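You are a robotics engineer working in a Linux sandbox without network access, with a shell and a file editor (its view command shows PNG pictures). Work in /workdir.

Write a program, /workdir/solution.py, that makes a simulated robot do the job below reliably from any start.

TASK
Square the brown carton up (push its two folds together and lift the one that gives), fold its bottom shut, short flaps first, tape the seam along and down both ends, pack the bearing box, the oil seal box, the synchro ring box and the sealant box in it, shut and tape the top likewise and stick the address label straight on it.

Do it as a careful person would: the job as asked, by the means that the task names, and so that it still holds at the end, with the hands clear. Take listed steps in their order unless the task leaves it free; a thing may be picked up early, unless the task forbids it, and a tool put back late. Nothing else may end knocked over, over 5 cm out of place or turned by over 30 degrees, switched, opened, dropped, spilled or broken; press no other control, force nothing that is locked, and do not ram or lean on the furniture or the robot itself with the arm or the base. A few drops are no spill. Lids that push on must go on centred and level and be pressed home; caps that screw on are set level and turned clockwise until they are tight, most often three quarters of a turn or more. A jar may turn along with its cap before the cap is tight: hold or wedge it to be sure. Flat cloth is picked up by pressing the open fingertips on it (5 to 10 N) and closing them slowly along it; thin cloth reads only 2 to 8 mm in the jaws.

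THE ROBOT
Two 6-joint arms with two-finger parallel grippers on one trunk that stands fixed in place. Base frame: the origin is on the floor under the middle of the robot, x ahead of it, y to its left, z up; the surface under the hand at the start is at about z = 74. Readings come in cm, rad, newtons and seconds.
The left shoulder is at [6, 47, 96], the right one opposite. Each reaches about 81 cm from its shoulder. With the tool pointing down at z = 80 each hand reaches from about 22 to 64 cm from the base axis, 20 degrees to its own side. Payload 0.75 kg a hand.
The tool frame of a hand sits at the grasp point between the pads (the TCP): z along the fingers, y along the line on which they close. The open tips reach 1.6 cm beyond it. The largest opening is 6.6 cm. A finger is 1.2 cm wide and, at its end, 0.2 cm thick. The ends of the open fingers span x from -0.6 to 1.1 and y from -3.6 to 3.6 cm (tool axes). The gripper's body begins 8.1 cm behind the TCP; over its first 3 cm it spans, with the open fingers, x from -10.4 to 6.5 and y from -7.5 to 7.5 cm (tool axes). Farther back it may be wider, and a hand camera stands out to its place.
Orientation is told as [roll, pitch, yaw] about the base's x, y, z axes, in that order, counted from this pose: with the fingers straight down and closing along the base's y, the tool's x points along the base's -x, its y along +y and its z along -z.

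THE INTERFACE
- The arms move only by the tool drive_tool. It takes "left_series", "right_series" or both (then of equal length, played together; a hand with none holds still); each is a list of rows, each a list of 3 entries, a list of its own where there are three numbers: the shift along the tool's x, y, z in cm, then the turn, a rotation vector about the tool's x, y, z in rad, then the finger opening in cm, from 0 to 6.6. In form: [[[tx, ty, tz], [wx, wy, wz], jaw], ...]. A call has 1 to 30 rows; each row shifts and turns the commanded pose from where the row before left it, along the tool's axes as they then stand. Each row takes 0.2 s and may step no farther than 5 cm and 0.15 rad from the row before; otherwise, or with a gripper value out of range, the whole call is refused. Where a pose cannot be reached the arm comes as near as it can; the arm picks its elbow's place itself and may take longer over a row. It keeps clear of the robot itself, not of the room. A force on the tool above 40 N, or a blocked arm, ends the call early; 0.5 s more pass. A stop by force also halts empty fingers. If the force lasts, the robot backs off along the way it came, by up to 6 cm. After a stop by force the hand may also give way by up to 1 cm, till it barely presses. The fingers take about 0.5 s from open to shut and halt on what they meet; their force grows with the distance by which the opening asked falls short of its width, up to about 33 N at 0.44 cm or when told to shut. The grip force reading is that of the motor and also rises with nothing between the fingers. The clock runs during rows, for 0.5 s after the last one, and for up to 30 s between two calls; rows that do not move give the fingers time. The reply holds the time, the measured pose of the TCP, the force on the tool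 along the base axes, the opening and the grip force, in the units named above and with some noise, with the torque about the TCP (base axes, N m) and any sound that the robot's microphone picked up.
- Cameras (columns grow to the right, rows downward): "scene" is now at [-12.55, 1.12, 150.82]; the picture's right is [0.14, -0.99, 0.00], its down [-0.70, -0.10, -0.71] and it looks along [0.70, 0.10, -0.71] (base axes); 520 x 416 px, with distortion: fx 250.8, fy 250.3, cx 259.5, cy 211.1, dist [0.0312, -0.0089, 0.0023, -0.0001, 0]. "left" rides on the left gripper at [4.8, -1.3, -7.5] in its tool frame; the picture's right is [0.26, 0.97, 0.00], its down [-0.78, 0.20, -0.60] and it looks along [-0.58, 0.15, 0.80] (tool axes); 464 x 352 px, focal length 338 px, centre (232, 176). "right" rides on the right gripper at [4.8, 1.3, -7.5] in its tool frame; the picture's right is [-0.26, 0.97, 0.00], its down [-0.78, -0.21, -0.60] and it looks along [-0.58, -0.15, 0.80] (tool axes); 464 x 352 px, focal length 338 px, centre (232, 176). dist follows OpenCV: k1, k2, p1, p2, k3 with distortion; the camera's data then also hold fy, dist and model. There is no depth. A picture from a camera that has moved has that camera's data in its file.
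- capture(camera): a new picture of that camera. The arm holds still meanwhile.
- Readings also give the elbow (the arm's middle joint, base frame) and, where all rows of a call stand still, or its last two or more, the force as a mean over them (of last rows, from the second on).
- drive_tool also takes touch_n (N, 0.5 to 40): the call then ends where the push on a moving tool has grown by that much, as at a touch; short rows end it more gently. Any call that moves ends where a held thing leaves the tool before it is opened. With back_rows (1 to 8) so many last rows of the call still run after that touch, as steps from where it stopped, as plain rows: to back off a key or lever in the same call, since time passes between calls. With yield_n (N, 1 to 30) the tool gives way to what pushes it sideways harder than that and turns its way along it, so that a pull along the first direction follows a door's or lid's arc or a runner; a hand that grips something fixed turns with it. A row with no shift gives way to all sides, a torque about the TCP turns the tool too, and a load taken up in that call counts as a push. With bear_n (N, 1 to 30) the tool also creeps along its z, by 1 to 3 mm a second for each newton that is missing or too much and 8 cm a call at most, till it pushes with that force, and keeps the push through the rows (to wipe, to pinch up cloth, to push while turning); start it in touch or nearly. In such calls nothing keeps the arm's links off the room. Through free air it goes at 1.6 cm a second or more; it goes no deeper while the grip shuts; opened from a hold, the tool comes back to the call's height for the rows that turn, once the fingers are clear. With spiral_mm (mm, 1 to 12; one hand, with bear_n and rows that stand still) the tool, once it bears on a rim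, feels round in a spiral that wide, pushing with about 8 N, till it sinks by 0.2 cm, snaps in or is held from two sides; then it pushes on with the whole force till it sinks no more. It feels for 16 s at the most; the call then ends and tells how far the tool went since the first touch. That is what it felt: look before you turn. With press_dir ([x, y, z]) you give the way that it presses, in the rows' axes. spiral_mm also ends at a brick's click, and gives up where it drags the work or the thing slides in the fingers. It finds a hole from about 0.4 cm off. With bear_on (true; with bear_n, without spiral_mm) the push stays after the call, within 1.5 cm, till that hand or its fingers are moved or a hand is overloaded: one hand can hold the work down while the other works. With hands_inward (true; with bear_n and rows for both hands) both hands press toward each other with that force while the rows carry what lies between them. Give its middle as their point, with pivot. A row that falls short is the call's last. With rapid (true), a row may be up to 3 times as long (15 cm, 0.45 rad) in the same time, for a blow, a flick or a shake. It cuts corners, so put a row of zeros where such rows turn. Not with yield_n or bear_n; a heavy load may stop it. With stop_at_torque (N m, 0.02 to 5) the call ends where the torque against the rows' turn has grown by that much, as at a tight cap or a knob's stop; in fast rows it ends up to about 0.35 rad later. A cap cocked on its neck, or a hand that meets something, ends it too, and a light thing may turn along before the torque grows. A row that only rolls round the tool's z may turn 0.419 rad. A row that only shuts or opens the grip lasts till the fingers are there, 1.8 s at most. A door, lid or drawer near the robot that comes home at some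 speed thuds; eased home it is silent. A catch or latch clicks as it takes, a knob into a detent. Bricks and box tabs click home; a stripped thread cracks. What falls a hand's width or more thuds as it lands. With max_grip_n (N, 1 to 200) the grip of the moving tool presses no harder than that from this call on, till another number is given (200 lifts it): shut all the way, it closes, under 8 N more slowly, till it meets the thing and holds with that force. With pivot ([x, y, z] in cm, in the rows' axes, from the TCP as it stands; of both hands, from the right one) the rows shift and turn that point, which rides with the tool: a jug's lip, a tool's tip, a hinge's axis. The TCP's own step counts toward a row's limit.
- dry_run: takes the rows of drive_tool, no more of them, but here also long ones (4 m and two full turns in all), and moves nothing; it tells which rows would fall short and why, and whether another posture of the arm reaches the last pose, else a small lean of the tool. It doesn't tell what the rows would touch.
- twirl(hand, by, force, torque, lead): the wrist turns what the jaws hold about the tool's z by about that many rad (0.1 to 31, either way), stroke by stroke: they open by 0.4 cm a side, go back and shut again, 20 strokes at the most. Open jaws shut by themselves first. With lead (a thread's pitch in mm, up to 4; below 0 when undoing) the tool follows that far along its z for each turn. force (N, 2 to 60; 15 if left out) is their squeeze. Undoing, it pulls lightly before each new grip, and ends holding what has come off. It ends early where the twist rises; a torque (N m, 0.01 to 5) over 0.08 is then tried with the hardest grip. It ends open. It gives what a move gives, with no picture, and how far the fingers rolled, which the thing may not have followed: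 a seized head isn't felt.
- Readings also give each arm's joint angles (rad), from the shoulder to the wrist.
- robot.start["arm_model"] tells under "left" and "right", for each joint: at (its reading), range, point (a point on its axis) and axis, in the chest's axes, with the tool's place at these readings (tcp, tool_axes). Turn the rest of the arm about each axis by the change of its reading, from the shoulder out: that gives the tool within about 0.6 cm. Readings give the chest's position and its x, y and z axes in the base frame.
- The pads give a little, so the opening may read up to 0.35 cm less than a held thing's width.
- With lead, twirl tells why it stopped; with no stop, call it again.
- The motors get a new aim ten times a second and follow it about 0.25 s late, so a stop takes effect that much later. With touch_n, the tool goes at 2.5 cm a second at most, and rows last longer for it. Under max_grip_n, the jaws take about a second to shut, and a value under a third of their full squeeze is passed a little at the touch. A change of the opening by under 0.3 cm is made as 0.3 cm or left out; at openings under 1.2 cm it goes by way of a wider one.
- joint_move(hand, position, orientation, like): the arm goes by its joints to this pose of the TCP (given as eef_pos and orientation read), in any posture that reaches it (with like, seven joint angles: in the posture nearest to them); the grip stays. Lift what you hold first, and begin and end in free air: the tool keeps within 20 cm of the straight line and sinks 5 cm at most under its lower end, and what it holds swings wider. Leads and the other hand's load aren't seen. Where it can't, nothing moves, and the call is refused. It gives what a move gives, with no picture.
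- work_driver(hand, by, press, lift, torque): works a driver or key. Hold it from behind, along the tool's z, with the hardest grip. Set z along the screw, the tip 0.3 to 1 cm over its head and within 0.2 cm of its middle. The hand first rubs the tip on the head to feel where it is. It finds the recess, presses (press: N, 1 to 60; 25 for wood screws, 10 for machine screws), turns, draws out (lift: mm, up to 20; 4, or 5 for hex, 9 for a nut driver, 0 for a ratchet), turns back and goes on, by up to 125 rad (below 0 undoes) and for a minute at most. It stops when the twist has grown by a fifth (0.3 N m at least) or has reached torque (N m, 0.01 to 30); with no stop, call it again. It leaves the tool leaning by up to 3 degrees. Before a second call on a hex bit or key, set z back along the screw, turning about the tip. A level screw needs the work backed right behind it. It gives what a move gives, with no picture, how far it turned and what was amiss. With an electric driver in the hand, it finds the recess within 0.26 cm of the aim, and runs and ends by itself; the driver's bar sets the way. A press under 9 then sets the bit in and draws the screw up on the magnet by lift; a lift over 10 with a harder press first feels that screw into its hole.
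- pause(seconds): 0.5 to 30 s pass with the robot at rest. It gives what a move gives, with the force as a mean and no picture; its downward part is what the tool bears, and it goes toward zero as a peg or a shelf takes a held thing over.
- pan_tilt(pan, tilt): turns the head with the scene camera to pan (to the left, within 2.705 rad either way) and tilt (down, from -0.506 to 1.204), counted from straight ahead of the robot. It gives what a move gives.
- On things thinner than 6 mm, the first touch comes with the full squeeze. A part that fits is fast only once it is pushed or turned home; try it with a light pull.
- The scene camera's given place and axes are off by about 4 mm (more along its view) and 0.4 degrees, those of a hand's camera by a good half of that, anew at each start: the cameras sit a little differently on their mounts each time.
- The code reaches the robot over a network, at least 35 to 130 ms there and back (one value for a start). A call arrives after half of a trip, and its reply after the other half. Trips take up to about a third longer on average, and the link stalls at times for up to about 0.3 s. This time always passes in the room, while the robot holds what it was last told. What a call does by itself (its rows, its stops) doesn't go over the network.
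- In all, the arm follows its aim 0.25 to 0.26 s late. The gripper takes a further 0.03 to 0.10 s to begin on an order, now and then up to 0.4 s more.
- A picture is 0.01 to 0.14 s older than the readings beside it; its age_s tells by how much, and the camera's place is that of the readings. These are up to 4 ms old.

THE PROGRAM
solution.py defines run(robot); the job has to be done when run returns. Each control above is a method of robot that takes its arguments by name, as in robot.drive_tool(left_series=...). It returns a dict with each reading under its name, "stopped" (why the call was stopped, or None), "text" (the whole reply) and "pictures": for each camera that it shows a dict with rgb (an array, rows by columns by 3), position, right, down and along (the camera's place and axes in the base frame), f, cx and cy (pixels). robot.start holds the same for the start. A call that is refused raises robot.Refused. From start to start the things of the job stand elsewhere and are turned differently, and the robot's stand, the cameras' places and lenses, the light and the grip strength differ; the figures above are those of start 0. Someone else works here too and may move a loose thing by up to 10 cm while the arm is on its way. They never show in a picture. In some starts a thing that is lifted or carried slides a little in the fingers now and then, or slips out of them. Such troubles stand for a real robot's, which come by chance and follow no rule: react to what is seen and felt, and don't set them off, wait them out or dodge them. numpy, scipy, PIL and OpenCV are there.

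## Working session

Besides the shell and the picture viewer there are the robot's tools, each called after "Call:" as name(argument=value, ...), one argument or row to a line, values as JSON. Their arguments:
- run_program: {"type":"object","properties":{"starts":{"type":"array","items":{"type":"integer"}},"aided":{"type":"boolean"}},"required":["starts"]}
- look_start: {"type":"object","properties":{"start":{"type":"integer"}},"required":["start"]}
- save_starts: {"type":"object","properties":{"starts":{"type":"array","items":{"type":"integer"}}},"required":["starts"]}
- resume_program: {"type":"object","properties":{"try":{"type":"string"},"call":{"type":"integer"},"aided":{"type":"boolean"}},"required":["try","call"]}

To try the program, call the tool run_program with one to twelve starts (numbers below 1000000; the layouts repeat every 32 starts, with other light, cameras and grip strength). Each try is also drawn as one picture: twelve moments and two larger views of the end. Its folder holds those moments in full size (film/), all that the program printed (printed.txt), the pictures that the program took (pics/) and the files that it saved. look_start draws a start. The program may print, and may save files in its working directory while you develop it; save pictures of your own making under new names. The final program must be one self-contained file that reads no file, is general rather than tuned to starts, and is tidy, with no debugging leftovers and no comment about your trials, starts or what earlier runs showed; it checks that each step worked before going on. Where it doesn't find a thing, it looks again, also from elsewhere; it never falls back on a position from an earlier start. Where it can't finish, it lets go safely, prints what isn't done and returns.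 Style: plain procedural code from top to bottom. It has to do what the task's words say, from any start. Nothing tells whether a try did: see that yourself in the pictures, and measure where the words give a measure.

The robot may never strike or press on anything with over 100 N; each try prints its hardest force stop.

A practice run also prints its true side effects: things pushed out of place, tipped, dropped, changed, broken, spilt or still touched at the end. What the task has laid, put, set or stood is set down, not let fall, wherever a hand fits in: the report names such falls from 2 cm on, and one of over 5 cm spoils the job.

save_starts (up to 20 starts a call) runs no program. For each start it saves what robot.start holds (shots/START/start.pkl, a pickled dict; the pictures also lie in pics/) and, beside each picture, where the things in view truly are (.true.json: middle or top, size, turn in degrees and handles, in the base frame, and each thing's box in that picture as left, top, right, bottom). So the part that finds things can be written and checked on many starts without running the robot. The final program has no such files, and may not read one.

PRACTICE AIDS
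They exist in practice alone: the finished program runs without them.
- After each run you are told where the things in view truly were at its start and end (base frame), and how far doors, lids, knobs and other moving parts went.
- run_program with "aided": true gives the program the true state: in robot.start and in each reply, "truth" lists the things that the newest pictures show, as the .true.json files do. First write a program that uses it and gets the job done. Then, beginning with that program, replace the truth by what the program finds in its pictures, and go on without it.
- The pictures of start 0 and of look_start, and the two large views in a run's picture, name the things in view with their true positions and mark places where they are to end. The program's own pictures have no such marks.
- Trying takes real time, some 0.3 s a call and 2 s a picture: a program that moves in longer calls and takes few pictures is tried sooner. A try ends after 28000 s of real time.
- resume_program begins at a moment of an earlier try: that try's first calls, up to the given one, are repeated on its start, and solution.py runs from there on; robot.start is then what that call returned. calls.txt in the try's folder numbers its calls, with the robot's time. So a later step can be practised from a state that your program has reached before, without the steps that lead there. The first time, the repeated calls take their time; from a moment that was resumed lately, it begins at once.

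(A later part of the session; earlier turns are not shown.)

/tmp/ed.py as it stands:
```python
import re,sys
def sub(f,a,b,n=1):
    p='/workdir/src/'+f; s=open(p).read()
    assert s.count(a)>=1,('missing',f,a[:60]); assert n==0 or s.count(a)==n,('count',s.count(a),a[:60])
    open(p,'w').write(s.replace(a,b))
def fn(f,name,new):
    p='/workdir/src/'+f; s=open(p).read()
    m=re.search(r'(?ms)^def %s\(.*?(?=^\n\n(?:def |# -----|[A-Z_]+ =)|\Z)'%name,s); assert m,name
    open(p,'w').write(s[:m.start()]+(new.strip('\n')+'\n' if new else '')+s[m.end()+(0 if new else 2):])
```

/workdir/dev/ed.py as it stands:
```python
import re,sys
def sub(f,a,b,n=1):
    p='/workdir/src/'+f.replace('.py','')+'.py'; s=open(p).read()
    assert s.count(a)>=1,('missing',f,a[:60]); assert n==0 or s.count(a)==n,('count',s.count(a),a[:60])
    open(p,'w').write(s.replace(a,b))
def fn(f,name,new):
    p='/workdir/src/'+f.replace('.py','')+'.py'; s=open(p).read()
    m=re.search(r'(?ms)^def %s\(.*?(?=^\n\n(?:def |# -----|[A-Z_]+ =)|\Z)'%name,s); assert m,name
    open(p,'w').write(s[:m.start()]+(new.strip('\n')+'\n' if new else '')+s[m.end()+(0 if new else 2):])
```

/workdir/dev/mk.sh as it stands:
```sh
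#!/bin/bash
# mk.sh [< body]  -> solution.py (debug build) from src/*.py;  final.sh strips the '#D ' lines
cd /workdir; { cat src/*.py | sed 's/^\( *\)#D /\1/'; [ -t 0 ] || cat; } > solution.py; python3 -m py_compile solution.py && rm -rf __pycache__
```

```bash
cd /workdir; cat src/e_tape.py
```

```text
# ---------------------------------------------------------------- taping
# state['hold'] tells how the right hand holds the gun, see grip_on_gun, and state['roller error'] how far
# the roller has been felt to lie ahead of where that puts it.

FLAT_HOLD = vec(18.4, -0.7, -0.7)


def with_gun(roller, G, *jaw):
    grip, axes = grip_on_gun(state['hold'])
    return (roller + G @ grip, G @ axes) + jaw


def gun_tipped(degrees, lift=0.0):
    """The hand's pose with the gun tipped up on its roller end by so much, and drawn in from its place meanwhile."""
    roller, G = state['gun']
    angle, share = np.radians(degrees), min(1.0, degrees / 48)
    H = turn(UP, -share * bearing(G[:, 0])) @ G @ turn((0, 1, 0), angle) @ turn((1, 0, 0), angle)
    roller = roller + share * vec(50 - roller[0], max(-0.5 * (45 + roller[1]), -47 - roller[1]), 0)
    rest = 1.3 * np.hypot(*H[:2, 2]) - GUN_HALF_WIDTH + lift
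    return with_gun(roller + rest * UP + GUN_HALF_WIDTH * H[:, 2], H)


def gun_over(along, up, lean=10, aside=0.0):
    """The hand's pose with the roller so far along and over the seam, and the gun leaning toward the robot.
    Leaning far, the gun is turned from the seam by state['skew']."""
    (middle, f), angle = carton_pose(), np.radians(lean)
    g = heading(bearing(f) + np.interp(lean, (28, 40), (0, state['skew'])))
    x, y = g * np.sin(angle) - UP * np.cos(angle), g * np.cos(angle) + UP * np.sin(angle)
    roller = middle + along * f + (HEIGHT / 2 + CARD + up) * UP + aside * np.cross(UP, f) - state['roller error'] * y
    return with_gun(roller, np.stack([x, y, np.cross(x, y)], 1))


def carry_gun(poses, speed=8.0, pressing=()):
    for pose in poses:
        steer('right', [pose], speed, pressing)
        need(gap('right') > 1.5, 'the tape gun is not in the hand')


def watch_gun():
    """Follow the gun where it slides or swings between the pads."""
    seen = see_handle(state['hold'] + state['handle bias'])
    if seen is not None:
        state['hold'] = seen - state['handle bias']


def lay_gun_down():
    """Tip the gun, which is reared up over its place, back on to its side and let go."""
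    steer('right', [gun_tipped(degrees, 0.3) for degrees in (48, 36, 24, 12, 0)])
    set_jaw('right', 5.5)
    move(right=shifted('right', 12 * UP))
    #D print('gun back', true_of('red tape gun'))


def take_gun():
    """Grip the handle and rear the gun up on its roller, so that it doesn't swing down between the pads."""
    state.update({'hold': FLAT_HOLD, 'handle bias': np.zeros(3), 'roller error': 0.0, 'skew': 0.0})
    see_gun(['right'])
    travel('right', gun_tipped(0, 11) + (5.5,))
    before = state['gun']
    see_gun(['right'])
    need(np.linalg.norm(state['gun'][0] - before[0]) < 1.5, 'the tape gun has been moved')
    if np.linalg.norm(state['gun'][0] - state.setdefault('gun home', state['gun'])[0]) > 3.5:
        state['gun home'] = state['gun']
    if np.linalg.norm(state['goal']['right'][0] - gun_tipped(0, 11)[0]) > 3:
        travel('right', gun_tipped(0, 11))
    steer('right', [gun_tipped(0, lift) for lift in (6, 4, 1.5, 0)])
    set_jaw('right', 0)
    need(1.5 < gap('right') < 2.7, 'the hand has missed the tape gun')
    carry_gun([gun_tipped(degrees) for degrees in (12, 24, 36, 48)])
    watch_gun()
    if state['hold'][1] > 1.3 and state.setdefault('regrips', 0) < 2:
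        state['regrips'] += 1
        state['hold'][2] = state['hold'][1]
        lay_gun_down()
        raise Again('the tape gun has slid in the fingers')
    carry_gun([gun_tipped(58, 4), gun_over(9, 0, 10, -24), gun_over(14.5, -2, 10, -14)], 12)
    watch_gun()
    hold, share = see_held_gun(state['hold'])
    if share > 0.2:
        state.update({'hold': hold, 'handle bias': state['hold'] - hold})
    #D print('hold', hold, 'share %.2f' % share, 'bias', state['handle bias']); tape_st('hover')


def put_gun_back():
    state['gun'] = state['gun home']
    move(10, right=[gun_over(-12, 2, 30, -18), gun_over(2, 1, 20, -28), gun_tipped(48, 5)])
    correct('right')
    state['handle bias'] = vec(0, 0.5, 0.5)
    watch_gun()
    steer('right', [gun_tipped(48, 2)])
    state['hold'][2] = state['hold'][1]
    lay_gun_down()


def roll(*places, pressing=()):
    """Take the roller through places, as gun_over has them; tells whether tape was heard to come off the roll."""
    state['heard'] = ''
    carry_gun([gun_over(*place) for place in places], 5, pressing)
    #D DBG['tape'] = DBG.get('tape', '') + ' %.0f,%.0f%s%s' % (*places[-1][:2], '+' * ('rip' in state['heard']), 'SNAP' * ('snap' in state['heard']))
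    return 'rip' in state['heard']


def twist():
    """How far the roller trails, as the gun twists between the pads and forces them apart."""
    state['loose'] = min(state['loose'], gap('right'))
    return min(11 * (gap('right') - state['loose']), 3.7)


def follow_carton():
    """Note how far the carton has given way under the hands."""
    found = fit_carton(look(), state['carton'], {}, 1.0, 0.04)
    #D saw(found, {})
    if found['share'] > 0.3:
        note_carton(found)


def tape_far_wall():
    """Press the roller on the far wall till the tape sticks, and roll it up and over the edge. The hand presses by
    turning, which keeps the gun upright and its frame off the edge."""
    middle, f = carton_pose()
    on_wall = lambda along, up: roll((along, up, np.interp(along, (6.5, 12.8), (-8, 7))), pressing=[f])
    roll((14.3, -4, 9, -6), (14, -4.6, 8), (13.4, -4.6, 7), (12.8, -4.6, 7))
    state['loose'] = gap('right')
    #D tape_st('beside')
    push = lambda: twist() + (measured('right')[0] - state['goal']['right'][0]) @ f
    for along in np.arange(12.2, 6.5, -0.6):
        if on_wall(along, -4.6) or push() > 3.8:
            break
        stand_firm('left')
    touch = (held_gun(state['hold'])[0] - middle) @ f + twist()
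    #D tape_st('wall')
    along -= 0.3
    for up in (-3.4, -2.2, -1.0):
        along -= 0.4 * (push() < 1.8)
        on_wall(along, up)
        stand_firm('left')
    #D tape_st('on')
    on_wall(along + 0.7, 0.1)
    state['roller error'] = np.clip(LENGTH / 2 + ROLLER_RADIUS + 0.15 - touch, -1.5, 1.5)
    #D print('roller error %.1f' % state['roller error'])
    roll((12.2, 1.0, 8), pressing=[f])
    roll((11.5, 2.6, 10), (9.6, 2.4, 13))
    #D tape_st('over')


def tape_top(stops):
    """Roll along the seam with the gun's weight on the roller, and with more where no tape comes off.
    Returns how much higher the roller is than it seems."""
    top, errors = carton_pose()[0][2] + HEIGHT / 2 + CARD, []
    for along in stops:
        if not roll((along, ROLLER_RADIUS, top_lean(along)), pressing=[UP]) and twist() < 1.5:
            state['trim']['right'][2] = max(-2.0, state['trim']['right'][2] - 0.4)
        errors.append(top + 1.0 - held_gun(state['hold'])[0][2] - 0.3 * twist())
        if along + twist() < -10.4:
            break
    #D tape_st('top'); print('   errors', np.round(errors, 1))
    return np.median(errors)


def top_lean(along):
    return np.interp(along, (-10, 3, 9.5), (28, 21, 14))


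def near_push():
    return (state['goal']['right'][0] - measured('right')[0]) @ carton_pose()[1]


def in_place(*place):
    return np.linalg.norm(measured('right')[0] - gun_over(*place)[0]) < 3 + twist()


def on_near_wall(along, up, lean, aside):
    """Press the roller on the near wall, with the hand as much higher as the twisting gun lets the roller sink."""
    rip = roll((along, up + twist() * np.sin(np.radians(lean)), lean, aside), pressing=[carton_pose()[1]])
    stand_firm('left')
    return rip


def stick_to_near_wall(lean):
    """Press the roller on the near wall till tape comes off. As it sticks only in line with the strip, the roller
    tries to either side too. Returns how far along and aside the roller is aimed."""
    along = -15.0
    for aside, firm_steps in ((0.2, 2), (-1.2, 2), (1.6, 2), (0.2, 4), (-2.4, 3), (2.8, 3)):
        for _ in range(2):
            roll((along, -1.5 + twist() * np.sin(np.radians(lean)), lean, aside))
        while firm_steps and along < -7.5 + 0.4 * twist() and in_place(along, -1.5, lean, aside):
            along += 0.6
            if on_near_wall(along, -1.5, lean, aside) or 'snap' in state['heard']:
                #D tape_st('stuck %.1f' % aside)
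                return along, aside
            firm_steps -= near_push() > 0.85
        #D tape_st('not stuck %.1f' % aside)
        along = min(along - 3.6, -11.0)
        on_near_wall(along, -1.5, lean, aside)
    return along, 0.0


def tape_near_wall():
    """Lean the gun far over, roll tape down the near wall, and straighten the gun till its blade cuts the tape."""
    leaning = lambda lean: [(-13.8, 2.2, 40), (-15.2, 1.2, 52), (-15.2, 0, lean)]

    def ease_of(choice):
        state['skew'], lean = choice
        places = [(-11.3, 2.2, 28)] + leaning(lean) + [(along, -2, lean) for along in (-15, -13.5, -12)]
        return min(comfort('right', [gun_over(*place) for place in places]), 0.06) - 0.2 * state['skew'] + 0.0003 * lean

    state['skew'], lean = max(((skew, lean) for skew in np.arange(0, 0.25, 0.04) for lean in range(56, 69, 3)), key=ease_of)
    roll(*leaning(lean))
    #D tape_st('lean %d skew %.2f' % (lean, state['skew']))
    along, aside = stick_to_near_wall(lean)
    for up, steepest in ((-2.6, 66), (-3.7, 63), (-4.7, 58), (-4.6, 49), (-4.6, 40), (-4.6, 31), (-4.6, 23)):
        if 'snap' not in state['heard']:
            along, aside = along + 0.3 * (near_push() < 0.7), aside + 0.12
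            on_near_wall(along, up, min(lean, steepest), aside)
    #D tape_st('cut')
    roll((-15, -4.5, 40), (-16.5, -4, 36, -4), (-16.5, -2, 35, -12))
    #D tape_st('away')


def lay_tape():
    """Roll tape up the far wall, along the seam and down the near wall, while the left hand holds the carton.
    The roller leaves the carton at the edges, as the tape bridges a short way."""
    def beside(up):
        middle, f = carton_pose()
        n = np.cross(UP, f)
        return tip_at(middle - 3 * f + 5.8 * n + (HEIGHT / 2 + CARD + up) * UP, tilted(-n, 0.95))

    tape_far_wall()
    state['trim']['right'][2] = 0
    tape_top((9.3, 7.6, 5.5, 3.3, 1))
    move(6, left=[shifted('left', 8 * UP), beside(7)])
    follow_carton()
    state['trim']['left'][:3] = 0
    steer('left', [beside(3), beside(1.5)], 5)
    steer('left', [beside(0)], 5, [UP])
    press_down('left', 2.8)
    height_error = tape_top((-1.3, -3.7, -6.1, -8.4, -10.2, -11.2, -12.2, -13.2, -14.0))
    state['trim']['right'][2] += 1.0
    roll((-11.3, 2.2, 28), pressing=[UP])
    state['trim']['right'][2] = 1.5
    state['roller error'] = np.clip(1.35 * height_error, -1.5, 1.5)
    tape_near_wall()


def tape_on(picture, points, across):
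    """For points on the carton, whether they are redder than the card on either side."""
    middle, left, right = (sample(picture['chroma'], project(picture, points + side * across))[:, 0] for side in (0, 5, -5))
    return middle - np.minimum(left, right) > 0.06


def seam_taped(picture):
    """The share of the seam that tape covers."""
    middle, f = carton_pose()
    n, seam = np.cross(UP, f), middle + (HEIGHT / 2 + CARD) * UP + np.linspace(-10.4, 10.4, 27)[:, None] * f
    return min(tape_on(picture, seam + side * n, n).mean() for side in (-0.6, 0.6))


def check_tape():
    """See that the tape covers the seam and reaches down both ends."""
    picture = look()
    carton = find_carton(picture, {})
    need(carton, 'the flaps have come open')
    note_carton(carton)
    middle, f = carton_pose()
    n, top = np.cross(UP, f), middle + (HEIGHT / 2 + CARD) * UP
    tail = lambda end: top + end * (LENGTH / 2 + CARD) * f - np.linspace(0.8, 3.2, 7)[:, None] * UP
    share = lambda end: max(tape_on(picture, tail(end) + side * n, n).mean() for side in (-1.2, 0, 1.2))
    #D print('tape seam %.2f near %.2f' % (seam_taped(picture), share(-1)))
    need(seam_taped(picture) > 0.9, 'the tape does not cover the seam')
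    need(share(-1) > 0.8, 'the tape does not reach down the near end')
    travel('right', viewing('right', top + 19 * f - 14 * n + 5 * UP, tail(1)[-1]) + (OPEN,))
    picture = look('right')
    #D print('far tail %.2f' % share(1)); mark()
    need(share(1) > 0.7, 'the tape does not reach down the far end')


def hold_taped_flaps():
    """Put the left hand back on flaps that some tape keeps shut already."""
    holding = lambda press: on_long_flap('left', *carton_pose(), 90, press, *HOLDING)
    travel('left', holding(-5))
    confirm_carton()
    steer('left', [holding(-2.5), holding(-0.5)], 5, [UP])
    press_down('left')


def shut_and_tape():
    for hand in HANDS * bool(state['carton']['right'] > 80):
        park(hand)
    if state['carton']['right'] > 80 and seam_taped(look()) > 0.25:
        hold_taped_flaps()
    else:
        fold_flaps()
    persist(take_gun, hands=['right'])
    lay_tape()
    put_gun_back()
    move(8, left=shifted('left', 10 * UP))
    for hand in HANDS:
        park(hand)
    check_tape()
```

```bash
cd /workdir; python3 - <<'E'
exec(open('/workdir/dev/ed.py').read())
sub('e_tape',"((0.2, 2), (-1.2, 2), (1.6, 2), (0.2, 4), (-2.4, 3), (2.8, 3))","((0.2, 4), (-1.2, 3), (1.6, 3), (0.2, 5), (-2.4, 3), (2.8, 3))")
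E
dev/mk.sh </dev/null; cp -r src /tmp/src_098; python3 dev/dry.py 2>&1 | tail -5
```

```text
27 | [ 41.2 -11. ]
28 | upr:clr-0.0 | [ 39.  -17.5]
29 | [ 41.2 -11. ]
30 | [ 41.2 -11. ]
31 | [ 41.2 -11. ]
```

Call:
run_program(
  starts=[112,121,71,90,109,117,123,126,125,128,129,130],
  aided=true,
)

```text
start 112: the program ran to its end; ended at 832 s after 653 calls; force stops 3, the hardest at 45 N; side effects: none; picture: runs/098_start112/film.png
truly, at the start (base frame, cm): brown carton middle [40.1, -7.5, 74.2], turned -89.0 degrees; bearing box middle [33.1, 11.5, 76.0], turned -89.0 degrees; brown carton inside top [35.7, -7.6, 81.8], turned -89.0 degrees; oil seal box middle [33.8, 21.1, 75.9], turned -98.0 degrees; synchro ring box middle [47.1, 10.9, 76.4], turned -96.0 degrees; sealant box middle [47.0, 20.5, 76.3], turned -1.0 degrees; address label middle [65.6, 9.2, 81.5], turned -87.0 degrees; order board middle [41.8, 15.9, 74.4], turned -93.0 degrees; brown carton front bottom flap middle [31.3, -7.7, 74.2], turned to 0.0 degrees (shut 90.0, open 0.0); brown carton left bottom flap middle [31.6, -4.2, 74.8], turned to 0.0 degrees (shut 90.0, open 0.0); brown carton left wall middle [40.1, -4.0, 74.8], turned to 2.0 degrees (shut 90.0, open 0.0); brown carton back bottom flap middle [31.6, -22.7, 75.1], turned to 0.0 degrees (shut 90.0, open 0.0); brown carton back wall middle [40.5, -22.5, 75.1], turned to 178.0 degrees (shut 90.0, open 0.0); brown carton left top flap middle [48.6, -3.8, 74.8], turned to 0.0 degrees (shut 90.0, open 0.0); brown carton front top flap middle [49.0, -7.3, 74.2], turned to 0.0 degrees (shut 90.0, open 0.0); brown carton back top flap middle [49.4, -22.3, 75.1], turned to 0.0 degrees (shut 90.0,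 open 0.0)
truly, at the end (base frame, cm): brown carton middle [39.3, -4.2, 86.6], turned -176.0 degrees; brown carton inside top [39.8, -11.8, 91.1], turned -176.0 degrees; oil seal box middle [33.8, 21.1, 75.9], turned -98.0 degrees; synchro ring box middle [47.1, 10.9, 76.4], turned -96.0 degrees; sealant box middle [47.0, 20.5, 76.3], turned -1.0 degrees; address label middle [65.6, 9.2, 81.5], turned -87.0 degrees; brown carton left bottom flap middle [47.1, -11.3, 91.3], turned to 90.0 degrees (shut 90.0, open 0.0); brown carton left wall middle [50.9, -11.1, 86.6], turned to 89.8 degrees (shut 90.0, open 0.0); brown carton back bottom flap middle [40.0, -15.7, 91.7], turned to 89.9 degrees (shut 90.0, open 0.0); brown carton front bottom flap middle [39.5, -8.0, 91.7], turned to 90.3 degrees (shut 90.0, open 0.0); brown carton back wall middle [40.3, -19.5, 86.6], turned to 90.2 degrees (shut 90.0, open 0.0); brown carton left top flap middle [50.9, -11.1, 78.2], turned to 0.0 degrees (shut 90.0, open 0.0); carton leaflet middle [73.8, -20.5, 87.3], turned -97.0 degrees; brown carton back top flap middle [40.3, -19.4, 77.8], turned to 1.9 degrees (shut 90.0, open 0.0); brown carton front top flap middle [39.3, -4.2, 77.8], turned to 0.2 degrees (shut 90.0, open 0.0); label feeder middle [68.2, 9.3, 77.7], turned -87.0 degrees
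truly, parts that move: brown carton front bottom flap turns from 90 (shut) to 0 (open) degrees: 0 at the start, -14.1 to 90.3 on the way, 90.3 at the end; brown carton left bottom flap turns from 90 (shut) to 0 (open) degrees: 0 at the start, -0.7 to 118.7 on the way, 90 at the end; brown carton left wall turns from 90 (shut) to 0 (open) degrees: 2 at the start, 2 to 135 on the way, 89.8 at the end; brown carton back bottom flap turns from 90 (shut) to 0 (open) degrees: 0 at the start, -8.6 to 90.4 on the way, 89.9 at the end; brown carton back wall turns from 90 (shut) to 0 (open) degrees: 178 at the start, 45 to 178 on the way, 90.2 at the end; brown carton left top flap turns from 90 (shut) to 0 (open) degrees: 0 at the start, 0 to 0 on the way, 0 at the end; brown carton front top flap turns from 90 (shut) to 0 (open) degrees: 0 at the start, -11.7 to 6.3 on the way, 0.2 at the end; brown carton back top flap turns from 90 (shut) to 0 (open) degrees: 0 at the start, -2.4 to 4.7 on the way, 1.9 at the end
Stopped, as the tape does not reach down the far end. Not done: shutting and taping its bottom, turning it over, opening its top, packing the bearing box, packing the oil seal box, packing the synchro

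start 121: the program ran to its end; ended at 1013 s after 840 calls; force stops 3, the hardest at 40 N; side effects: none; picture: runs/098_start121/film.png
truly, at the start (base frame, cm): bearing box middle [33.8, 11.7, 76.0], turned -85.0 degrees; brown carton inside top [37.4, -7.9, 81.8], turned -102.0 degrees; oil seal box middle [34.0, 21.3, 75.9], turned -94.0 degrees; synchro ring box middle [47.8, 11.8, 76.4], turned -92.0 degrees; sealant box middle [47.2, 21.4, 76.3], turned 3.0 degrees; address label middle [62.7, 12.9, 81.5], turned -97.0 degrees; order board middle [42.3, 16.6, 74.4], turned -89.0 degrees; brown carton back bottom flap middle [29.9, -21.6, 75.1], turned to 0.0 degrees (shut 90.0, open 0.0); brown carton front bottom flap middle [33.0, -7.0, 74.2], turned to 0.0 degrees (shut 90.0, open 0.0); brown carton back wall middle [38.6, -23.5, 75.1], turned to 178.0 degrees (shut 90.0, open 0.0); brown carton left bottom flap middle [34.1, -3.6, 74.8], turned to 0.0 degrees (shut 90.0, open 0.0); brown carton left wall middle [42.5, -5.4, 74.8], turned to 2.0 degrees (shut 90.0, open 0.0); label feeder middle [65.3, 12.6, 77.7], turned -97.0 degrees; brown carton back top flap middle [47.3, -25.3, 75.1], turned to 0.0 degrees (shut 90.0, open 0.0); brown carton front top flap middle [50.4, -10.6, 74.2], turned to 0.0 degrees (shut 90.0, open 0.0); brown carton left top flap middle [50.8, -7.1, 74.8], turned to 0.0 degrees (shut 90.0, open 0.0)
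truly, at the end (base frame, cm): brown carton middle [39.3, -4.2, 86.6], turned -171.0 degrees; brown carton inside top [40.5, -11.8, 91.1], turned -171.0 degrees; oil seal box middle [34.0, 21.3, 75.9], turned -94.0 degrees; synchro ring box middle [47.8, 11.8, 76.4], turned -92.0 degrees; sealant box middle [47.2, 21.4, 76.3], turned 3.0 degrees; address label middle [62.7, 12.9, 81.5], turned -97.0 degrees; brown carton left bottom flap middle [47.7, -10.7, 91.3], turned to 89.9 degrees (shut 90.0, open 0.0); brown carton left wall middle [51.5, -10.1, 86.6], turned to 89.9 degrees (shut 90.0, open 0.0); brown carton back bottom flap middle [41.1, -15.6, 91.7], turned to 89.8 degrees (shut 90.0, open 0.0); brown carton front bottom flap middle [39.9, -8.0, 91.7], turned to 90.2 degrees (shut 90.0, open 0.0); brown carton back wall middle [41.6, -19.4, 86.6], turned to 90.1 degrees (shut 90.0, open 0.0); brown carton left top flap middle [51.5, -10.1, 78.2], turned to -0.0 degrees (shut 90.0, open 0.0); brown carton back top flap middle [41.6, -19.3, 77.8], turned to 1.1 degrees (shut 90.0, open 0.0); label feeder middle [65.3, 12.6, 77.7], turned -97.0 degrees; order board middle [42.3, 16.6, 74.4], turned -89.0 degrees
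truly, parts that move: brown carton back bottom flap turns from 90 (shut) to 0 (open) degrees: 0 at the start, -6.1 to 90.4 on the way, 89.8 at the end; brown carton front bottom flap turns from 90 (shut) to 0 (open) degrees: 0 at the start, -10.7 to 90.4 on the way, 90.2 at the end; brown carton back wall turns from 90 (shut) to 0 (open) degrees: 178 at the start, 45 to 178 on the way, 90.1 at the end; brown carton left bottom flap turns from 90 (shut) to 0 (open) degrees: 0 at the start, -0.1 to 114.1 on the way, 89.9 at the end; brown carton left wall turns from 90 (shut) to 0 (open) degrees: 2 at the start, 2 to 135 on the way, 89.9 at the end; brown carton back top flap turns from 90 (shut) to 0 (open) degrees: 0 at the start, -2.4 to 4.7 on the way, 1.1 at the end; brown carton front top flap turns from 90 (shut) to 0 (open) degrees: 0 at the start, -5.5 to 8.6 on the way, 0.6 at the end; brown carton left top flap turns from 90 (shut) to 0 (open) degrees: 0 at the start, 0 to 0 on the way, -0 at the end
Stopped, as the tape does not reach down the far end. Not done: shutting and taping its bottom, turning it over, opening its top, packing the bearing box, packing the oil seal box, packing the synchro

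start 71: the simulator could not run this start; take another

start 90: the program ran to its end; ended at 1213 s after 954 calls; force stops 4, the hardest at 42 N; side effects: none; picture: runs/098_start90/film.png
truly, at the start (base frame, cm): bearing box middle [30.3, 3.3, 76.0], turned -86.0 degrees; brown carton inside top [32.6, -27.0, 81.8], turned -85.0 degrees; oil seal box middle [30.6, 12.9, 75.9], turned -95.0 degrees; synchro ring box middle [44.3, 3.3, 76.4], turned -93.0 degrees; sealant box middle [43.8, 12.9, 76.3], turned 2.0 degrees; address label middle [60.4, -6.8, 81.5], turned -83.0 degrees; order board middle [38.8, 8.1, 74.4], turned -90.0 degrees; brown carton back top flap middle [47.1, -40.9, 75.1], turned to 0.0 degrees (shut 90.0, open 0.0); brown carton back wall middle [38.2, -41.6, 75.1], turned to 178.0 degrees (shut 90.0, open 0.0); brown carton front top flap middle [45.9, -25.9, 74.2], turned to 0.0 degrees (shut 90.0, open 0.0); brown carton left top flap middle [45.2, -22.4, 74.8], turned to 0.0 degrees (shut 90.0, open 0.0); brown carton left wall middle [36.7, -23.1, 74.8], turned to 2.0 degrees (shut 90.0, open 0.0); brown carton back bottom flap middle [29.4, -42.3, 75.1], turned to 0.0 degrees (shut 90.0, open 0.0); carton leaflet middle [68.6, -41.4, 87.3], turned -94.0 degrees; brown carton front bottom flap middle [28.2, -27.3, 74.2], turned to 0.0 degrees (shut 90.0, open 0.0); brown carton left bottom flap middle [28.3, -23.8, 74.8], turned to 0.0 degrees (shut 90.0, open 0.0)
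truly, at the end (base frame, cm): sealant box middle [35.2, -16.8, 78.2], turned -169.0 degrees; red tape gun middle [38.7, -62.2, 76.9], turned 18.0 degrees; right gear board middle [57.5, 54.5, 74.8], turned -90.0 degrees
truly, parts that move: brown carton back top flap turns from 90 (shut) to 0 (open) degrees: 0 at the start, -37.1 to 90.3 on the way, 89.8 at the end; brown carton back wall turns from 90 (shut) to 0 (open) degrees: 178 at the start, 45 to 178 on the way, 90.1 at the end; brown carton front top flap turns from 90 (shut) to 0 (open) degrees: 0 at the start, -61.1 to 90.3 on the way, 90.2 at the end; brown carton left top flap turns from 90 (shut) to 0 (open) degrees: 0 at the start, -0.3 to 122.5 on the way, 89.9 at the end; brown carton left wall turns from 90 (shut) to 0 (open) degrees: 2 at the start, 2 to 135 on the way, 89.9 at the end; brown carton back bottom flap turns from 90 (shut) to 0 (open) degrees: 0 at the start, -5.2 to 90.4 on the way, 90 at the end; brown carton front bottom flap turns from 90 (shut) to 0 (open) degrees: 0 at the start, -15.2 to 90.3 on the way, 90 at the end; brown carton left bottom flap turns from 90 (shut) to 0 (open) degrees: 0 at the start, -2 to 97.9 on the way, 89.7 at the end
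The job is done.

start 109: the program ran to its end; ended at 1146 s after 914 calls; force stops 5, the hardest at 43 N; side effects: none; picture: runs/098_start109/film.png
truly, at the start (base frame, cm): brown carton middle [40.9, -8.8, 74.2], turned -83.0 degrees; bearing box middle [45.5, 15.4, 76.0], turned 16.0 degrees; brown carton inside top [36.5, -9.3, 81.8], turned -83.0 degrees; oil seal box middle [36.0, 13.8, 75.9], turned 7.0 degrees; synchro ring box middle [42.7, 29.2, 76.4], turned 9.0 degrees; sealant box middle [33.4, 26.7, 76.3], turned 104.0 degrees; address label middle [58.8, 12.1, 81.5], turned -73.0 degrees; order board middle [39.1, 22.8, 74.4], turned 12.0 degrees; brown carton left bottom flap middle [32.1, -6.4, 74.8], turned to 0.0 degrees (shut 90.0, open 0.0); brown carton front bottom flap middle [32.1, -9.9, 74.2], turned to 0.0 degrees (shut 90.0, open 0.0); label feeder middle [61.3, 12.8, 77.7], turned -73.0 degrees; brown carton left wall middle [40.5, -5.3, 74.8], turned to 2.0 degrees (shut 90.0, open 0.0); brown carton back bottom flap middle [34.0, -24.8, 75.1], turned to 0.0 degrees (shut 90.0, open 0.0); brown carton left top flap middle [48.9, -4.2, 74.8], turned to 0.0 degrees (shut 90.0, open 0.0); brown carton back wall middle [42.8, -23.6, 75.1], turned to 178.0 degrees (shut 90.0, open 0.0); brown carton front top flap middle [49.8, -7.6, 74.2], turned to 0.0 degrees (shut 90.0, open 0.0)
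truly, at the end (base frame, cm): sealant box middle [38.9, -10.1, 78.2], turned 177.0 degrees; red tape gun middle [45.7, -43.8, 76.9], turned -23.0 degrees; order board middle [39.1, 22.8, 74.4], turned 12.0 degrees
truly, parts that move: brown carton left bottom flap turns from 90 (shut) to 0 (open) degrees: 0 at the start, -1.1 to 98.1 on the way, 89.7 at the end; brown carton front bottom flap turns from 90 (shut) to 0 (open) degrees: 0 at the start, -13.7 to 90 on the way, 90 at the end; brown carton left wall turns from 90 (shut) to 0 (open) degrees: 2 at the start, 2 to 135 on the way, 88.8 at the end; brown carton back bottom flap turns from 90 (shut) to 0 (open) degrees: 0 at the start, -13.3 to 90.4 on the way, 90 at the end; brown carton left top flap turns from 90 (shut) to 0 (open) degrees: 0 at the start, -0.4 to 118.3 on the way, 89.7 at the end; brown carton back wall turns from 90 (shut) to 0 (open) degrees: 178 at the start, 45 to 178 on the way, 91.2 at the end; brown carton front top flap turns from 90 (shut) to 0 (open) degrees: 0 at the start, -59.4 to 90.1 on the way, 90 at the end; brown carton back top flap turns from 90 (shut) to 0 (open) degrees: 0 at the start, -39.5 to 90.4 on the way, 90 at the end
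The job is done.

start 117: the program ran to its end; ended at 873 s after 707 calls; force stops 8, the hardest at 50 N; side effects: none; picture: runs/098_start117/film.png
truly, at the start (base frame, cm): bearing box middle [52.0, 25.4, 76.0], turned 98.0 degrees; brown carton inside top [40.8, -10.8, 81.8], turned -107.0 degrees; oil seal box middle [52.3, 15.8, 75.9], turned 89.0 degrees; synchro ring box middle [38.0, 24.4, 76.4], turned 91.0 degrees; sealant box middle [39.1, 14.9, 76.3], turned -174.0 degrees; address label middle [62.8, 10.7, 81.5], turned -95.0 degrees; brown carton back bottom flap middle [32.0, -23.7, 75.1], turned to 0.0 degrees (shut 90.0, open 0.0); brown carton front bottom flap middle [36.5, -9.4, 74.2], turned to 0.0 degrees (shut 90.0, open 0.0); brown carton left bottom flap middle [38.0, -6.2, 74.8], turned to 0.0 degrees (shut 90.0, open 0.0); order board middle [43.8, 20.0, 74.4], turned 94.0 degrees; brown carton back wall middle [40.5, -26.4, 75.1], turned to 178.0 degrees (shut 90.0, open 0.0); brown carton left wall middle [46.1, -8.7, 74.8], turned to 2.0 degrees (shut 90.0, open 0.0); brown carton back top flap middle [49.0, -29.1, 75.1], turned to 0.0 degrees (shut 90.0, open 0.0); brown carton front top flap middle [53.5, -14.8, 74.2], turned to 0.0 degrees (shut 90.0, open 0.0); brown carton left top flap middle [54.2, -11.3, 74.8], turned to 0.0 degrees (shut 90.0, open 0.0); label feeder middle [65.4, 10.5, 77.7], turned -95.0 degrees
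truly, at the end (base frame, cm): synchro ring box middle [32.2, -2.4, 75.5], turned 134.0 degrees; red tape gun middle [43.2, -47.6, 76.9], turned -11.0 degrees
truly, parts that move: brown carton back bottom flap turns from 90 (shut) to 0 (open) degrees: 0 at the start, -4.2 to 90.3 on the way, 89 at the end; brown carton front bottom flap turns from 90 (shut) to 0 (open) degrees: 0 at the start, -16.9 to 89.1 on the way, 89 at the end; brown carton left bottom flap turns from 90 (shut) to 0 (open) degrees: 0 at the start, 0 to 96 on the way, 89.6 at the end; brown carton back wall turns from 90 (shut) to 0 (open) degrees: 178 at the start, 45 to 178 on the way, 90.3 at the end; brown carton left wall turns from 90 (shut) to 0 (open) degrees: 2 at the start, 2 to 135 on the way, 89.7 at the end; brown carton back top flap turns from 90 (shut) to 0 (open) degrees: 0 at the start, -35.2 to 6 on the way, -15.3 at the end; brown carton front top flap turns from 90 (shut) to 0 (open) degrees: 0 at the start, -59.2 to 15 on the way, -27.4 at the end; brown carton left top flap turns from 90 (shut) to 0 (open) degrees: 0 at the start, 0 to 1.2 on the way, 0.5 at the end
Stopped, as the synchro ring box is nowhere to be seen. Not done: packing the synchro ring box, packing the sealant box, shutting and taping its top, putting the label on, pressing the label down, see

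start 123: the program ran to its end; ended at 1056 s after 831 calls; force stops 4, the hardest at 43 N; side effects: none; picture: runs/098_start123/film.png
truly, at the start (base frame, cm): brown carton middle [38.4, -13.5, 74.2], turned -54.0 degrees; bearing box middle [32.3, 11.7, 76.0], turned -99.0 degrees; brown carton inside top [34.8, -16.1, 81.8], turned -54.0 degrees; oil seal box middle [34.8, 20.9, 75.9], turned -108.0 degrees; synchro ring box middle [46.0, 8.5, 76.4], turned -106.0 degrees; sealant box middle [47.7, 17.9, 76.3], turned -11.0 degrees; address label middle [62.1, 12.8, 81.5], turned -96.0 degrees; brown carton left bottom flap middle [29.5, -15.7, 74.8], turned to 0.0 degrees (shut 90.0, open 0.0); brown carton left wall middle [36.4, -10.7, 74.8], turned to 2.0 degrees (shut 90.0, open 0.0); brown carton front bottom flap middle [31.2, -18.7, 74.2], turned to 0.0 degrees (shut 90.0, open 0.0); brown carton left top flap middle [43.2, -5.7, 74.8], turned to 0.0 degrees (shut 90.0, open 0.0); brown carton front top flap middle [45.6, -8.3, 74.2], turned to 0.0 degrees (shut 90.0, open 0.0); brown carton back bottom flap middle [40.1, -30.8, 75.1], turned to 0.0 degrees (shut 90.0, open 0.0); brown carton back wall middle [47.2, -25.6, 75.1], turned to 178.0 degrees (shut 90.0, open 0.0); brown carton back top flap middle [54.4, -20.4, 75.1], turned to 0.0 degrees (shut 90.0, open 0.0); order board middle [41.7, 14.4, 74.4], turned -103.0 degrees
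truly, at the end (base frame, cm): sealant box middle [38.7, -9.9, 78.2], turned 1.0 degrees; address label middle [40.3, -9.7, 84.5], turned -90.0 degrees; red tape gun middle [45.8, -55.7, 76.9], turned 6.0 degrees
truly, parts that move: brown carton left bottom flap turns from 90 (shut) to 0 (open) degrees: 0 at the start, 0 to 102.6 on the way, 89.7 at the end; brown carton left wall turns from 90 (shut) to 0 (open) degrees: 2 at the start, 2 to 135.1 on the way, 90 at the end; brown carton front bottom flap turns from 90 (shut) to 0 (open) degrees: 0 at the start, -14 to 90.2 on the way, 90 at the end; brown carton left top flap turns from 90 (shut) to 0 (open) degrees: 0 at the start, -1.5 to 119.9 on the way, 89.9 at the end; brown carton front top flap turns from 90 (shut) to 0 (open) degrees: 0 at the start, -60 to 90.2 on the way, 90.2 at the end; brown carton back bottom flap turns from 90 (shut) to 0 (open) degrees: 0 at the start, -3.9 to 90.4 on the way, 90 at the end; brown carton back wall turns from 90 (shut) to 0 (open) degrees: 178 at the start, 45 to 178 on the way, 90 at the end; brown carton back top flap turns from 90 (shut) to 0 (open) degrees: 0 at the start, -35.5 to 90.4 on the way, 89.9 at the end
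The job is done.

start 126: the program ran to its end; ended at 1194 s after 927 calls; force stops 6, the hardest at 47 N; side effects: none; picture: runs/098_start126/film.png
truly, at the start (base frame, cm): brown carton middle [44.0, -8.7, 74.2], turned -93.0 degrees; bearing box middle [53.1, 16.0, 76.0], turned 35.0 degrees; brown carton inside top [39.6, -8.5, 81.8], turned -93.0 degrees; oil seal box middle [44.7, 11.3, 75.9], turned 26.0 degrees; synchro ring box middle [45.9, 28.0, 76.4], turned 28.0 degrees; sealant box middle [37.9, 22.6, 76.3], turned 123.0 degrees; address label middle [69.0, 17.3, 81.5], turned -80.0 degrees; brown carton front bottom flap middle [35.2, -8.3, 74.2], turned to 0.0 degrees (shut 90.0, open 0.0); brown carton left bottom flap middle [35.7, -4.8, 74.8], turned to 0.0 degrees (shut 90.0, open 0.0); brown carton back bottom flap middle [34.5, -23.3, 75.1], turned to 0.0 degrees (shut 90.0, open 0.0); brown carton left wall middle [44.2, -5.2, 74.8], turned to 2.0 degrees (shut 90.0, open 0.0); brown carton back wall middle [43.4, -23.7, 75.1], turned to 178.0 degrees (shut 90.0, open 0.0); brown carton left top flap middle [52.7, -5.6, 74.8], turned to 0.0 degrees (shut 90.0, open 0.0); brown carton front top flap middle [52.9, -9.1, 74.2], turned to 0.0 degrees (shut 90.0, open 0.0); brown carton back top flap middle [52.3, -24.1, 75.1], turned to 0.0 degrees (shut 90.0, open 0.0); order board middle [44.6, 20.8, 74.4], turned 31.0 degrees
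truly, at the end (base frame, cm): sealant box middle [38.4, -10.9, 78.2], turned -173.0 degrees; red tape gun middle [48.1, -44.7, 76.9], turned -20.0 degrees
truly, parts that move: brown carton front bottom flap turns from 90 (shut) to 0 (open) degrees: 0 at the start, -13.4 to 90.3 on the way, 90 at the end; brown carton left bottom flap turns from 90 (shut) to 0 (open) degrees: 0 at the start, -0.1 to 99.5 on the way, 89.7 at the end; brown carton back bottom flap turns from 90 (shut) to 0 (open) degrees: 0 at the start, -6.1 to 90.4 on the way, 90 at the end; brown carton left wall turns from 90 (shut) to 0 (open) degrees: 2 at the start, 2 to 135 on the way, 89.8 at the end; brown carton back wall turns from 90 (shut) to 0 (open) degrees: 178 at the start, 45 to 178 on the way, 90.2 at the end; brown carton left top flap turns from 90 (shut) to 0 (open) degrees: 0 at the start, 0 to 121.8 on the way, 89.9 at the end; brown carton front top flap turns from 90 (shut) to 0 (open) degrees: 0 at the start, -53.3 to 90.3 on the way, 90.2 at the end; brown carton back top flap turns from 90 (shut) to 0 (open) degrees: 0 at the start, -36.9 to 90.3 on the way, 90.1 at the end
The job is done.

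start 125: the program ran to its end; ended at 1075 s after 847 calls; force stops 1, the hardest at 41 N; side effects: none; picture: runs/098_start125/film.png
truly, at the start (base frame, cm): brown carton middle [44.0, -8.9, 74.2], turned -85.0 degrees; bearing box middle [37.6, 14.8, 76.0], turned -58.0 degrees; brown carton inside top [39.6, -9.3, 81.8], turned -85.0 degrees; oil seal box middle [33.3, 23.4, 75.9], turned -67.0 degrees; synchro ring box middle [49.9, 21.5, 76.4], turned -65.0 degrees; sealant box middle [44.9, 29.7, 76.3], turned 30.0 degrees; address label middle [65.0, 9.4, 81.5], turned -84.0 degrees; order board middle [42.8, 23.1, 74.4], turned -62.0 degrees; brown carton left bottom flap middle [35.3, -6.2, 74.8], turned to 0.0 degrees (shut 90.0, open 0.0); brown carton front bottom flap middle [35.2, -9.7, 74.2], turned to 0.0 degrees (shut 90.0, open 0.0); brown carton left wall middle [43.7, -5.4, 74.8], turned to 2.0 degrees (shut 90.0, open 0.0); brown carton back bottom flap middle [36.4, -24.6, 75.1], turned to 0.0 degrees (shut 90.0, open 0.0); brown carton back wall middle [45.3, -23.9, 75.1], turned to 178.0 degrees (shut 90.0, open 0.0); brown carton left top flap middle [52.2, -4.7, 74.8], turned to 0.0 degrees (shut 90.0, open 0.0); brown carton front top flap middle [52.9, -8.2, 74.2], turned to 0.0 degrees (shut 90.0, open 0.0); brown carton back top flap middle [54.1, -23.1, 75.1], turned to 0.0 degrees (shut 90.0, open 0.0)
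truly, at the end (base frame, cm): sealant box middle [37.8, -11.5, 78.2], turned 0.0 degrees; red tape gun middle [49.8, -47.7, 76.9], turned -21.0 degrees; order board middle [42.8, 23.1, 74.4], turned -62.0 degrees
truly, parts that move: brown carton left bottom flap turns from 90 (shut) to 0 (open) degrees: 0 at the start, -0.2 to 110.4 on the way, 89.7 at the end; brown carton front bottom flap turns from 90 (shut) to 0 (open) degrees: 0 at the start, -6.7 to 90.3 on the way, 90 at the end; brown carton left wall turns from 90 (shut) to 0 (open) degrees: 2 at the start, 2 to 135 on the way, 89.2 at the end; brown carton back bottom flap turns from 90 (shut) to 0 (open) degrees: 0 at the start, -8.3 to 90.4 on the way, 90 at the end; brown carton back wall turns from 90 (shut) to 0 (open) degrees: 178 at the start, 45 to 178 on the way, 90.8 at the end; brown carton left top flap turns from 90 (shut) to 0 (open) degrees: 0 at the start, 0 to 115.5 on the way, 89.9 at the end; brown carton front top flap turns from 90 (shut) to 0 (open) degrees: 0 at the start, -57.9 to 90.4 on the way, 90.2 at the end; brown carton back top flap turns from 90 (shut) to 0 (open) degrees: 0 at the start, -37.4 to 90.4 on the way, 90 at the end
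FAILED WALL TIME

start 128: the program ran to its end; ended at 1368 s after 1100 calls; force stops 2, the hardest at 44 N; side effects: none; picture: runs/098_start128/film.png
truly, at the start (base frame, cm): brown carton middle [44.4, -5.2, 74.2], turned -66.0 degrees; bearing box middle [50.3, 20.5, 76.0], turned 23.0 degrees; brown carton inside top [40.3, -7.1, 81.8], turned -66.0 degrees; oil seal box middle [41.1, 17.6, 75.9], turned 14.0 degrees; synchro ring box middle [45.7, 33.7, 76.4], turned 16.0 degrees; sealant box middle [36.8, 30.1, 76.3], turned 111.0 degrees; address label middle [64.7, 17.3, 81.5], turned -101.0 degrees; order board middle [43.0, 26.9, 74.4], turned 19.0 degrees; brown carton left bottom flap middle [35.2, -5.5, 74.8], turned to 0.0 degrees (shut 90.0, open 0.0); brown carton front bottom flap middle [36.3, -8.9, 74.2], turned to 0.0 degrees (shut 90.0, open 0.0); brown carton left wall middle [42.9, -2.0, 74.8], turned to 2.0 degrees (shut 90.0, open 0.0); brown carton left top flap middle [50.6, 1.5, 74.8], turned to 0.0 degrees (shut 90.0, open 0.0); brown carton back bottom flap middle [42.5, -22.5, 75.1], turned to 0.0 degrees (shut 90.0, open 0.0); brown carton front top flap middle [52.5, -1.6, 74.2], turned to 0.0 degrees (shut 90.0, open 0.0); label feeder middle [67.3, 16.8, 77.7], turned -101.0 degrees; brown carton back wall middle [50.6, -18.9, 75.1], turned to 178.0 degrees (shut 90.0, open 0.0)
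truly, at the end (base frame, cm): sealant box middle [38.3, -11.9, 78.2], turned -172.0 degrees; red tape gun middle [49.7, -44.7, 76.9], turned -1.0 degrees; order board middle [43.0, 26.9, 74.4], turned 19.0 degrees
truly, parts that move: brown carton left bottom flap turns from 90 (shut) to 0 (open) degrees: 0 at the start, -0.5 to 113.2 on the way, 89.7 at the end; brown carton front bottom flap turns from 90 (shut) to 0 (open) degrees: 0 at the start, -10.2 to 90.3 on the way, 89.9 at the end; brown carton left wall turns from 90 (shut) to 0 (open) degrees: 2 at the start, 2 to 135 on the way, 89.8 at the end; brown carton left top flap turns from 90 (shut) to 0 (open) degrees: 0 at the start, 0 to 1.2 on the way, 1 at the end; brown carton back bottom flap turns from 90 (shut) to 0 (open) degrees: 0 at the start, -8.5 to 90.4 on the way, 89.9 at the end; brown carton front top flap turns from 90 (shut) to 0 (open) degrees: 0 at the start, -58 to 18.9 on the way, -3.6 at the end; brown carton back wall turns from 90 (shut) to 0 (open) degrees: 178 at the start, 45 to 178 on the way, 90.2 at the end; brown carton back top flap turns from 90 (shut) to 0 (open) degrees: 0 at the start, -37.5 to 10.9 on the way, 1.7 at the end
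Stopped, as the finger has missed the far short flap. Not done: shutting and taping its top, putting the label on, pressing the label down, seeing the board in its place.

start 129: the program ran to its end; ended at 1127 s after 882 calls; force stops 4, the hardest at 42 N; side effects: none; picture: runs/098_start129/film.png
truly, at the start (base frame, cm): bearing box middle [42.1, 18.5, 76.0], turned -5.0 degrees; brown carton inside top [37.8, -8.2, 81.8], turned -75.0 degrees; oil seal box middle [32.6, 20.3, 75.9], turned -14.0 degrees; synchro ring box middle [44.2, 32.3, 76.4], turned -12.0 degrees; sealant box middle [34.7, 33.3, 76.3], turned 83.0 degrees; address label middle [58.0, 22.0, 81.5], turned -86.0 degrees; brown carton left bottom flap middle [33.0, -5.9, 74.8], turned to 0.0 degrees (shut 90.0, open 0.0); brown carton front bottom flap middle [33.6, -9.3, 74.2], turned to 0.0 degrees (shut 90.0, open 0.0); brown carton left wall middle [41.2, -3.6, 74.8], turned to 2.0 degrees (shut 90.0, open 0.0); order board middle [38.7, 27.6, 74.4], turned -9.0 degrees; brown carton back bottom flap middle [37.5, -23.8, 75.1], turned to 0.0 degrees (shut 90.0, open 0.0); brown carton left top flap middle [49.4, -1.4, 74.8], turned to 0.0 degrees (shut 90.0, open 0.0); label feeder middle [60.6, 22.1, 77.7], turned -86.0 degrees; brown carton back wall middle [46.1, -21.5, 75.1], turned to 178.0 degrees (shut 90.0, open 0.0); brown carton front top flap middle [50.7, -4.7, 74.2], turned to 0.0 degrees (shut 90.0, open 0.0); brown carton back top flap middle [54.7, -19.1, 75.1], turned to 0.0 degrees (shut 90.0, open 0.0)
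truly, at the end (base frame, cm): sealant box middle [37.7, -9.4, 78.2], turned -6.0 degrees; red tape gun middle [46.7, -41.5, 76.9], turned -1.0 degrees; order board middle [38.7, 27.6, 74.4], turned -9.0 degrees
truly, parts that move: brown carton left bottom flap turns from 90 (shut) to 0 (open) degrees: 0 at the start, -1.1 to 107.9 on the way, 89.7 at the end; brown carton front bottom flap turns from 90 (shut) to 0 (open) degrees: 0 at the start, -9.8 to 90.2 on the way, 90 at the end; brown carton left wall turns from 90 (shut) to 0 (open) degrees: 2 at the start, 2 to 135 on the way, 89.4 at the end; brown carton back bottom flap turns from 90 (shut) to 0 (open) degrees: 0 at the start, -8.9 to 90.4 on the way, 90 at the end; brown carton left top flap turns from 90 (shut) to 0 (open) degrees: 0 at the start, 0 to 118.9 on the way, 89.9 at the end; brown carton back wall turns from 90 (shut) to 0 (open) degrees: 178 at the start, 45 to 178 on the way, 90.6 at the end; brown carton front top flap turns from 90 (shut) to 0 (open) degrees: 0 at the start, -60.6 to 90.3 on the way, 90.2 at the end; brown carton back top flap turns from 90 (shut) to 0 (open) degrees: 0 at the start, -37.8 to 90.3 on the way, 90.2 at the end
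The job is done.

start 130: the program ran to its end; ended at 1174 s after 943 calls; force stops 6, the hardest at 49 N; side effects: none; picture: runs/098_start130/film.png
truly, at the start (base frame, cm): brown carton middle [46.1, -10.4, 74.2], turned -92.0 degrees; bearing box middle [40.0, 29.5, 76.0], turned 173.0 degrees; brown carton inside top [41.6, -10.2, 81.8], turned -92.0 degrees; oil seal box middle [49.3, 27.3, 75.9], turned 164.0 degrees; synchro ring box middle [37.2, 15.7, 76.4], turned 166.0 degrees; sealant box middle [46.7, 14.4, 76.3], turned -99.0 degrees; address label middle [66.8, 13.3, 81.5], turned -111.0 degrees; order board middle [43.0, 20.2, 74.4], turned 169.0 degrees; brown carton left bottom flap middle [37.7, -6.6, 74.8], turned to 0.0 degrees (shut 90.0, open 0.0); brown carton front bottom flap middle [37.2, -10.0, 74.2], turned to 0.0 degrees (shut 90.0, open 0.0); brown carton left wall middle [46.2, -6.9, 74.8], turned to 2.0 degrees (shut 90.0, open 0.0); brown carton back bottom flap middle [36.6, -25.0, 75.1], turned to 0.0 degrees (shut 90.0, open 0.0); brown carton back wall middle [45.5, -25.4, 75.1], turned to 178.0 degrees (shut 90.0, open 0.0); brown carton left top flap middle [54.7, -7.2, 74.8], turned to 0.0 degrees (shut 90.0, open 0.0); brown carton front top flap middle [54.9, -10.7, 74.2], turned to 0.0 degrees (shut 90.0, open 0.0); brown carton back top flap middle [54.4, -25.7, 75.1], turned to 0.0 degrees (shut 90.0, open 0.0)
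truly, at the end (base frame, cm): sealant box middle [38.2, -9.8, 78.2], turned 176.0 degrees; address label middle [40.5, -8.6, 84.5], turned -92.0 degrees; brown carton front top flap middle [40.4, -5.2, 84.3], turned to 90.0 degrees (shut 90.0, open 0.0); brown carton back top flap middle [40.9, -13.0, 84.3], turned to 90.2 degrees (shut 90.0, open 0.0); brown carton right top flap middle [48.0, -8.8, 83.9], turned to 89.8 degrees (shut 90.0, open 0.0); brown carton back wall middle [41.0, -16.8, 79.2], turned to 90.7 degrees (shut 90.0, open 0.0); brown carton right wall middle [51.8, -8.7, 79.2], turned to 89.3 degrees (shut 90.0, open 0.0); order board middle [43.0, 20.2, 74.4], turned 169.0 degrees; carton leaflet middle [82.4, -18.9, 87.3], turned -88.0 degrees; red tape gun middle [51.3, -48.5, 76.9], turned -1.0 degrees
truly, parts that move: brown carton left bottom flap turns from 90 (shut) to 0 (open) degrees: 0 at the start, -0.4 to 104.3 on the way, 89.7 at the end; brown carton front bottom flap turns from 90 (shut) to 0 (open) degrees: 0 at the start, -15.5 to 90.4 on the way, 90 at the end; brown carton left wall turns from 90 (shut) to 0 (open) degrees: 2 at the start, 2 to 135 on the way, 89.3 at the end; brown carton back bottom flap turns from 90 (shut) to 0 (open) degrees: 0 at the start, -10.3 to 90.4 on the way, 90 at the end; brown carton back wall turns from 90 (shut) to 0 (open) degrees: 178 at the start, 45 to 178 on the way, 90.7 at the end; brown carton left top flap turns from 90 (shut) to 0 (open) degrees: 0 at the start, 0 to 118.6 on the way, 89.8 at the end; brown carton front top flap turns from 90 (shut) to 0 (open) degrees: 0 at the start, -57.7 to 90.2 on the way, 90 at the end; brown carton back top flap turns from 90 (shut) to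 0 (open) degrees: 0 at the start, -38 to 90.3 on the way, 90.2 at the end
FAILED WALL TIME
```

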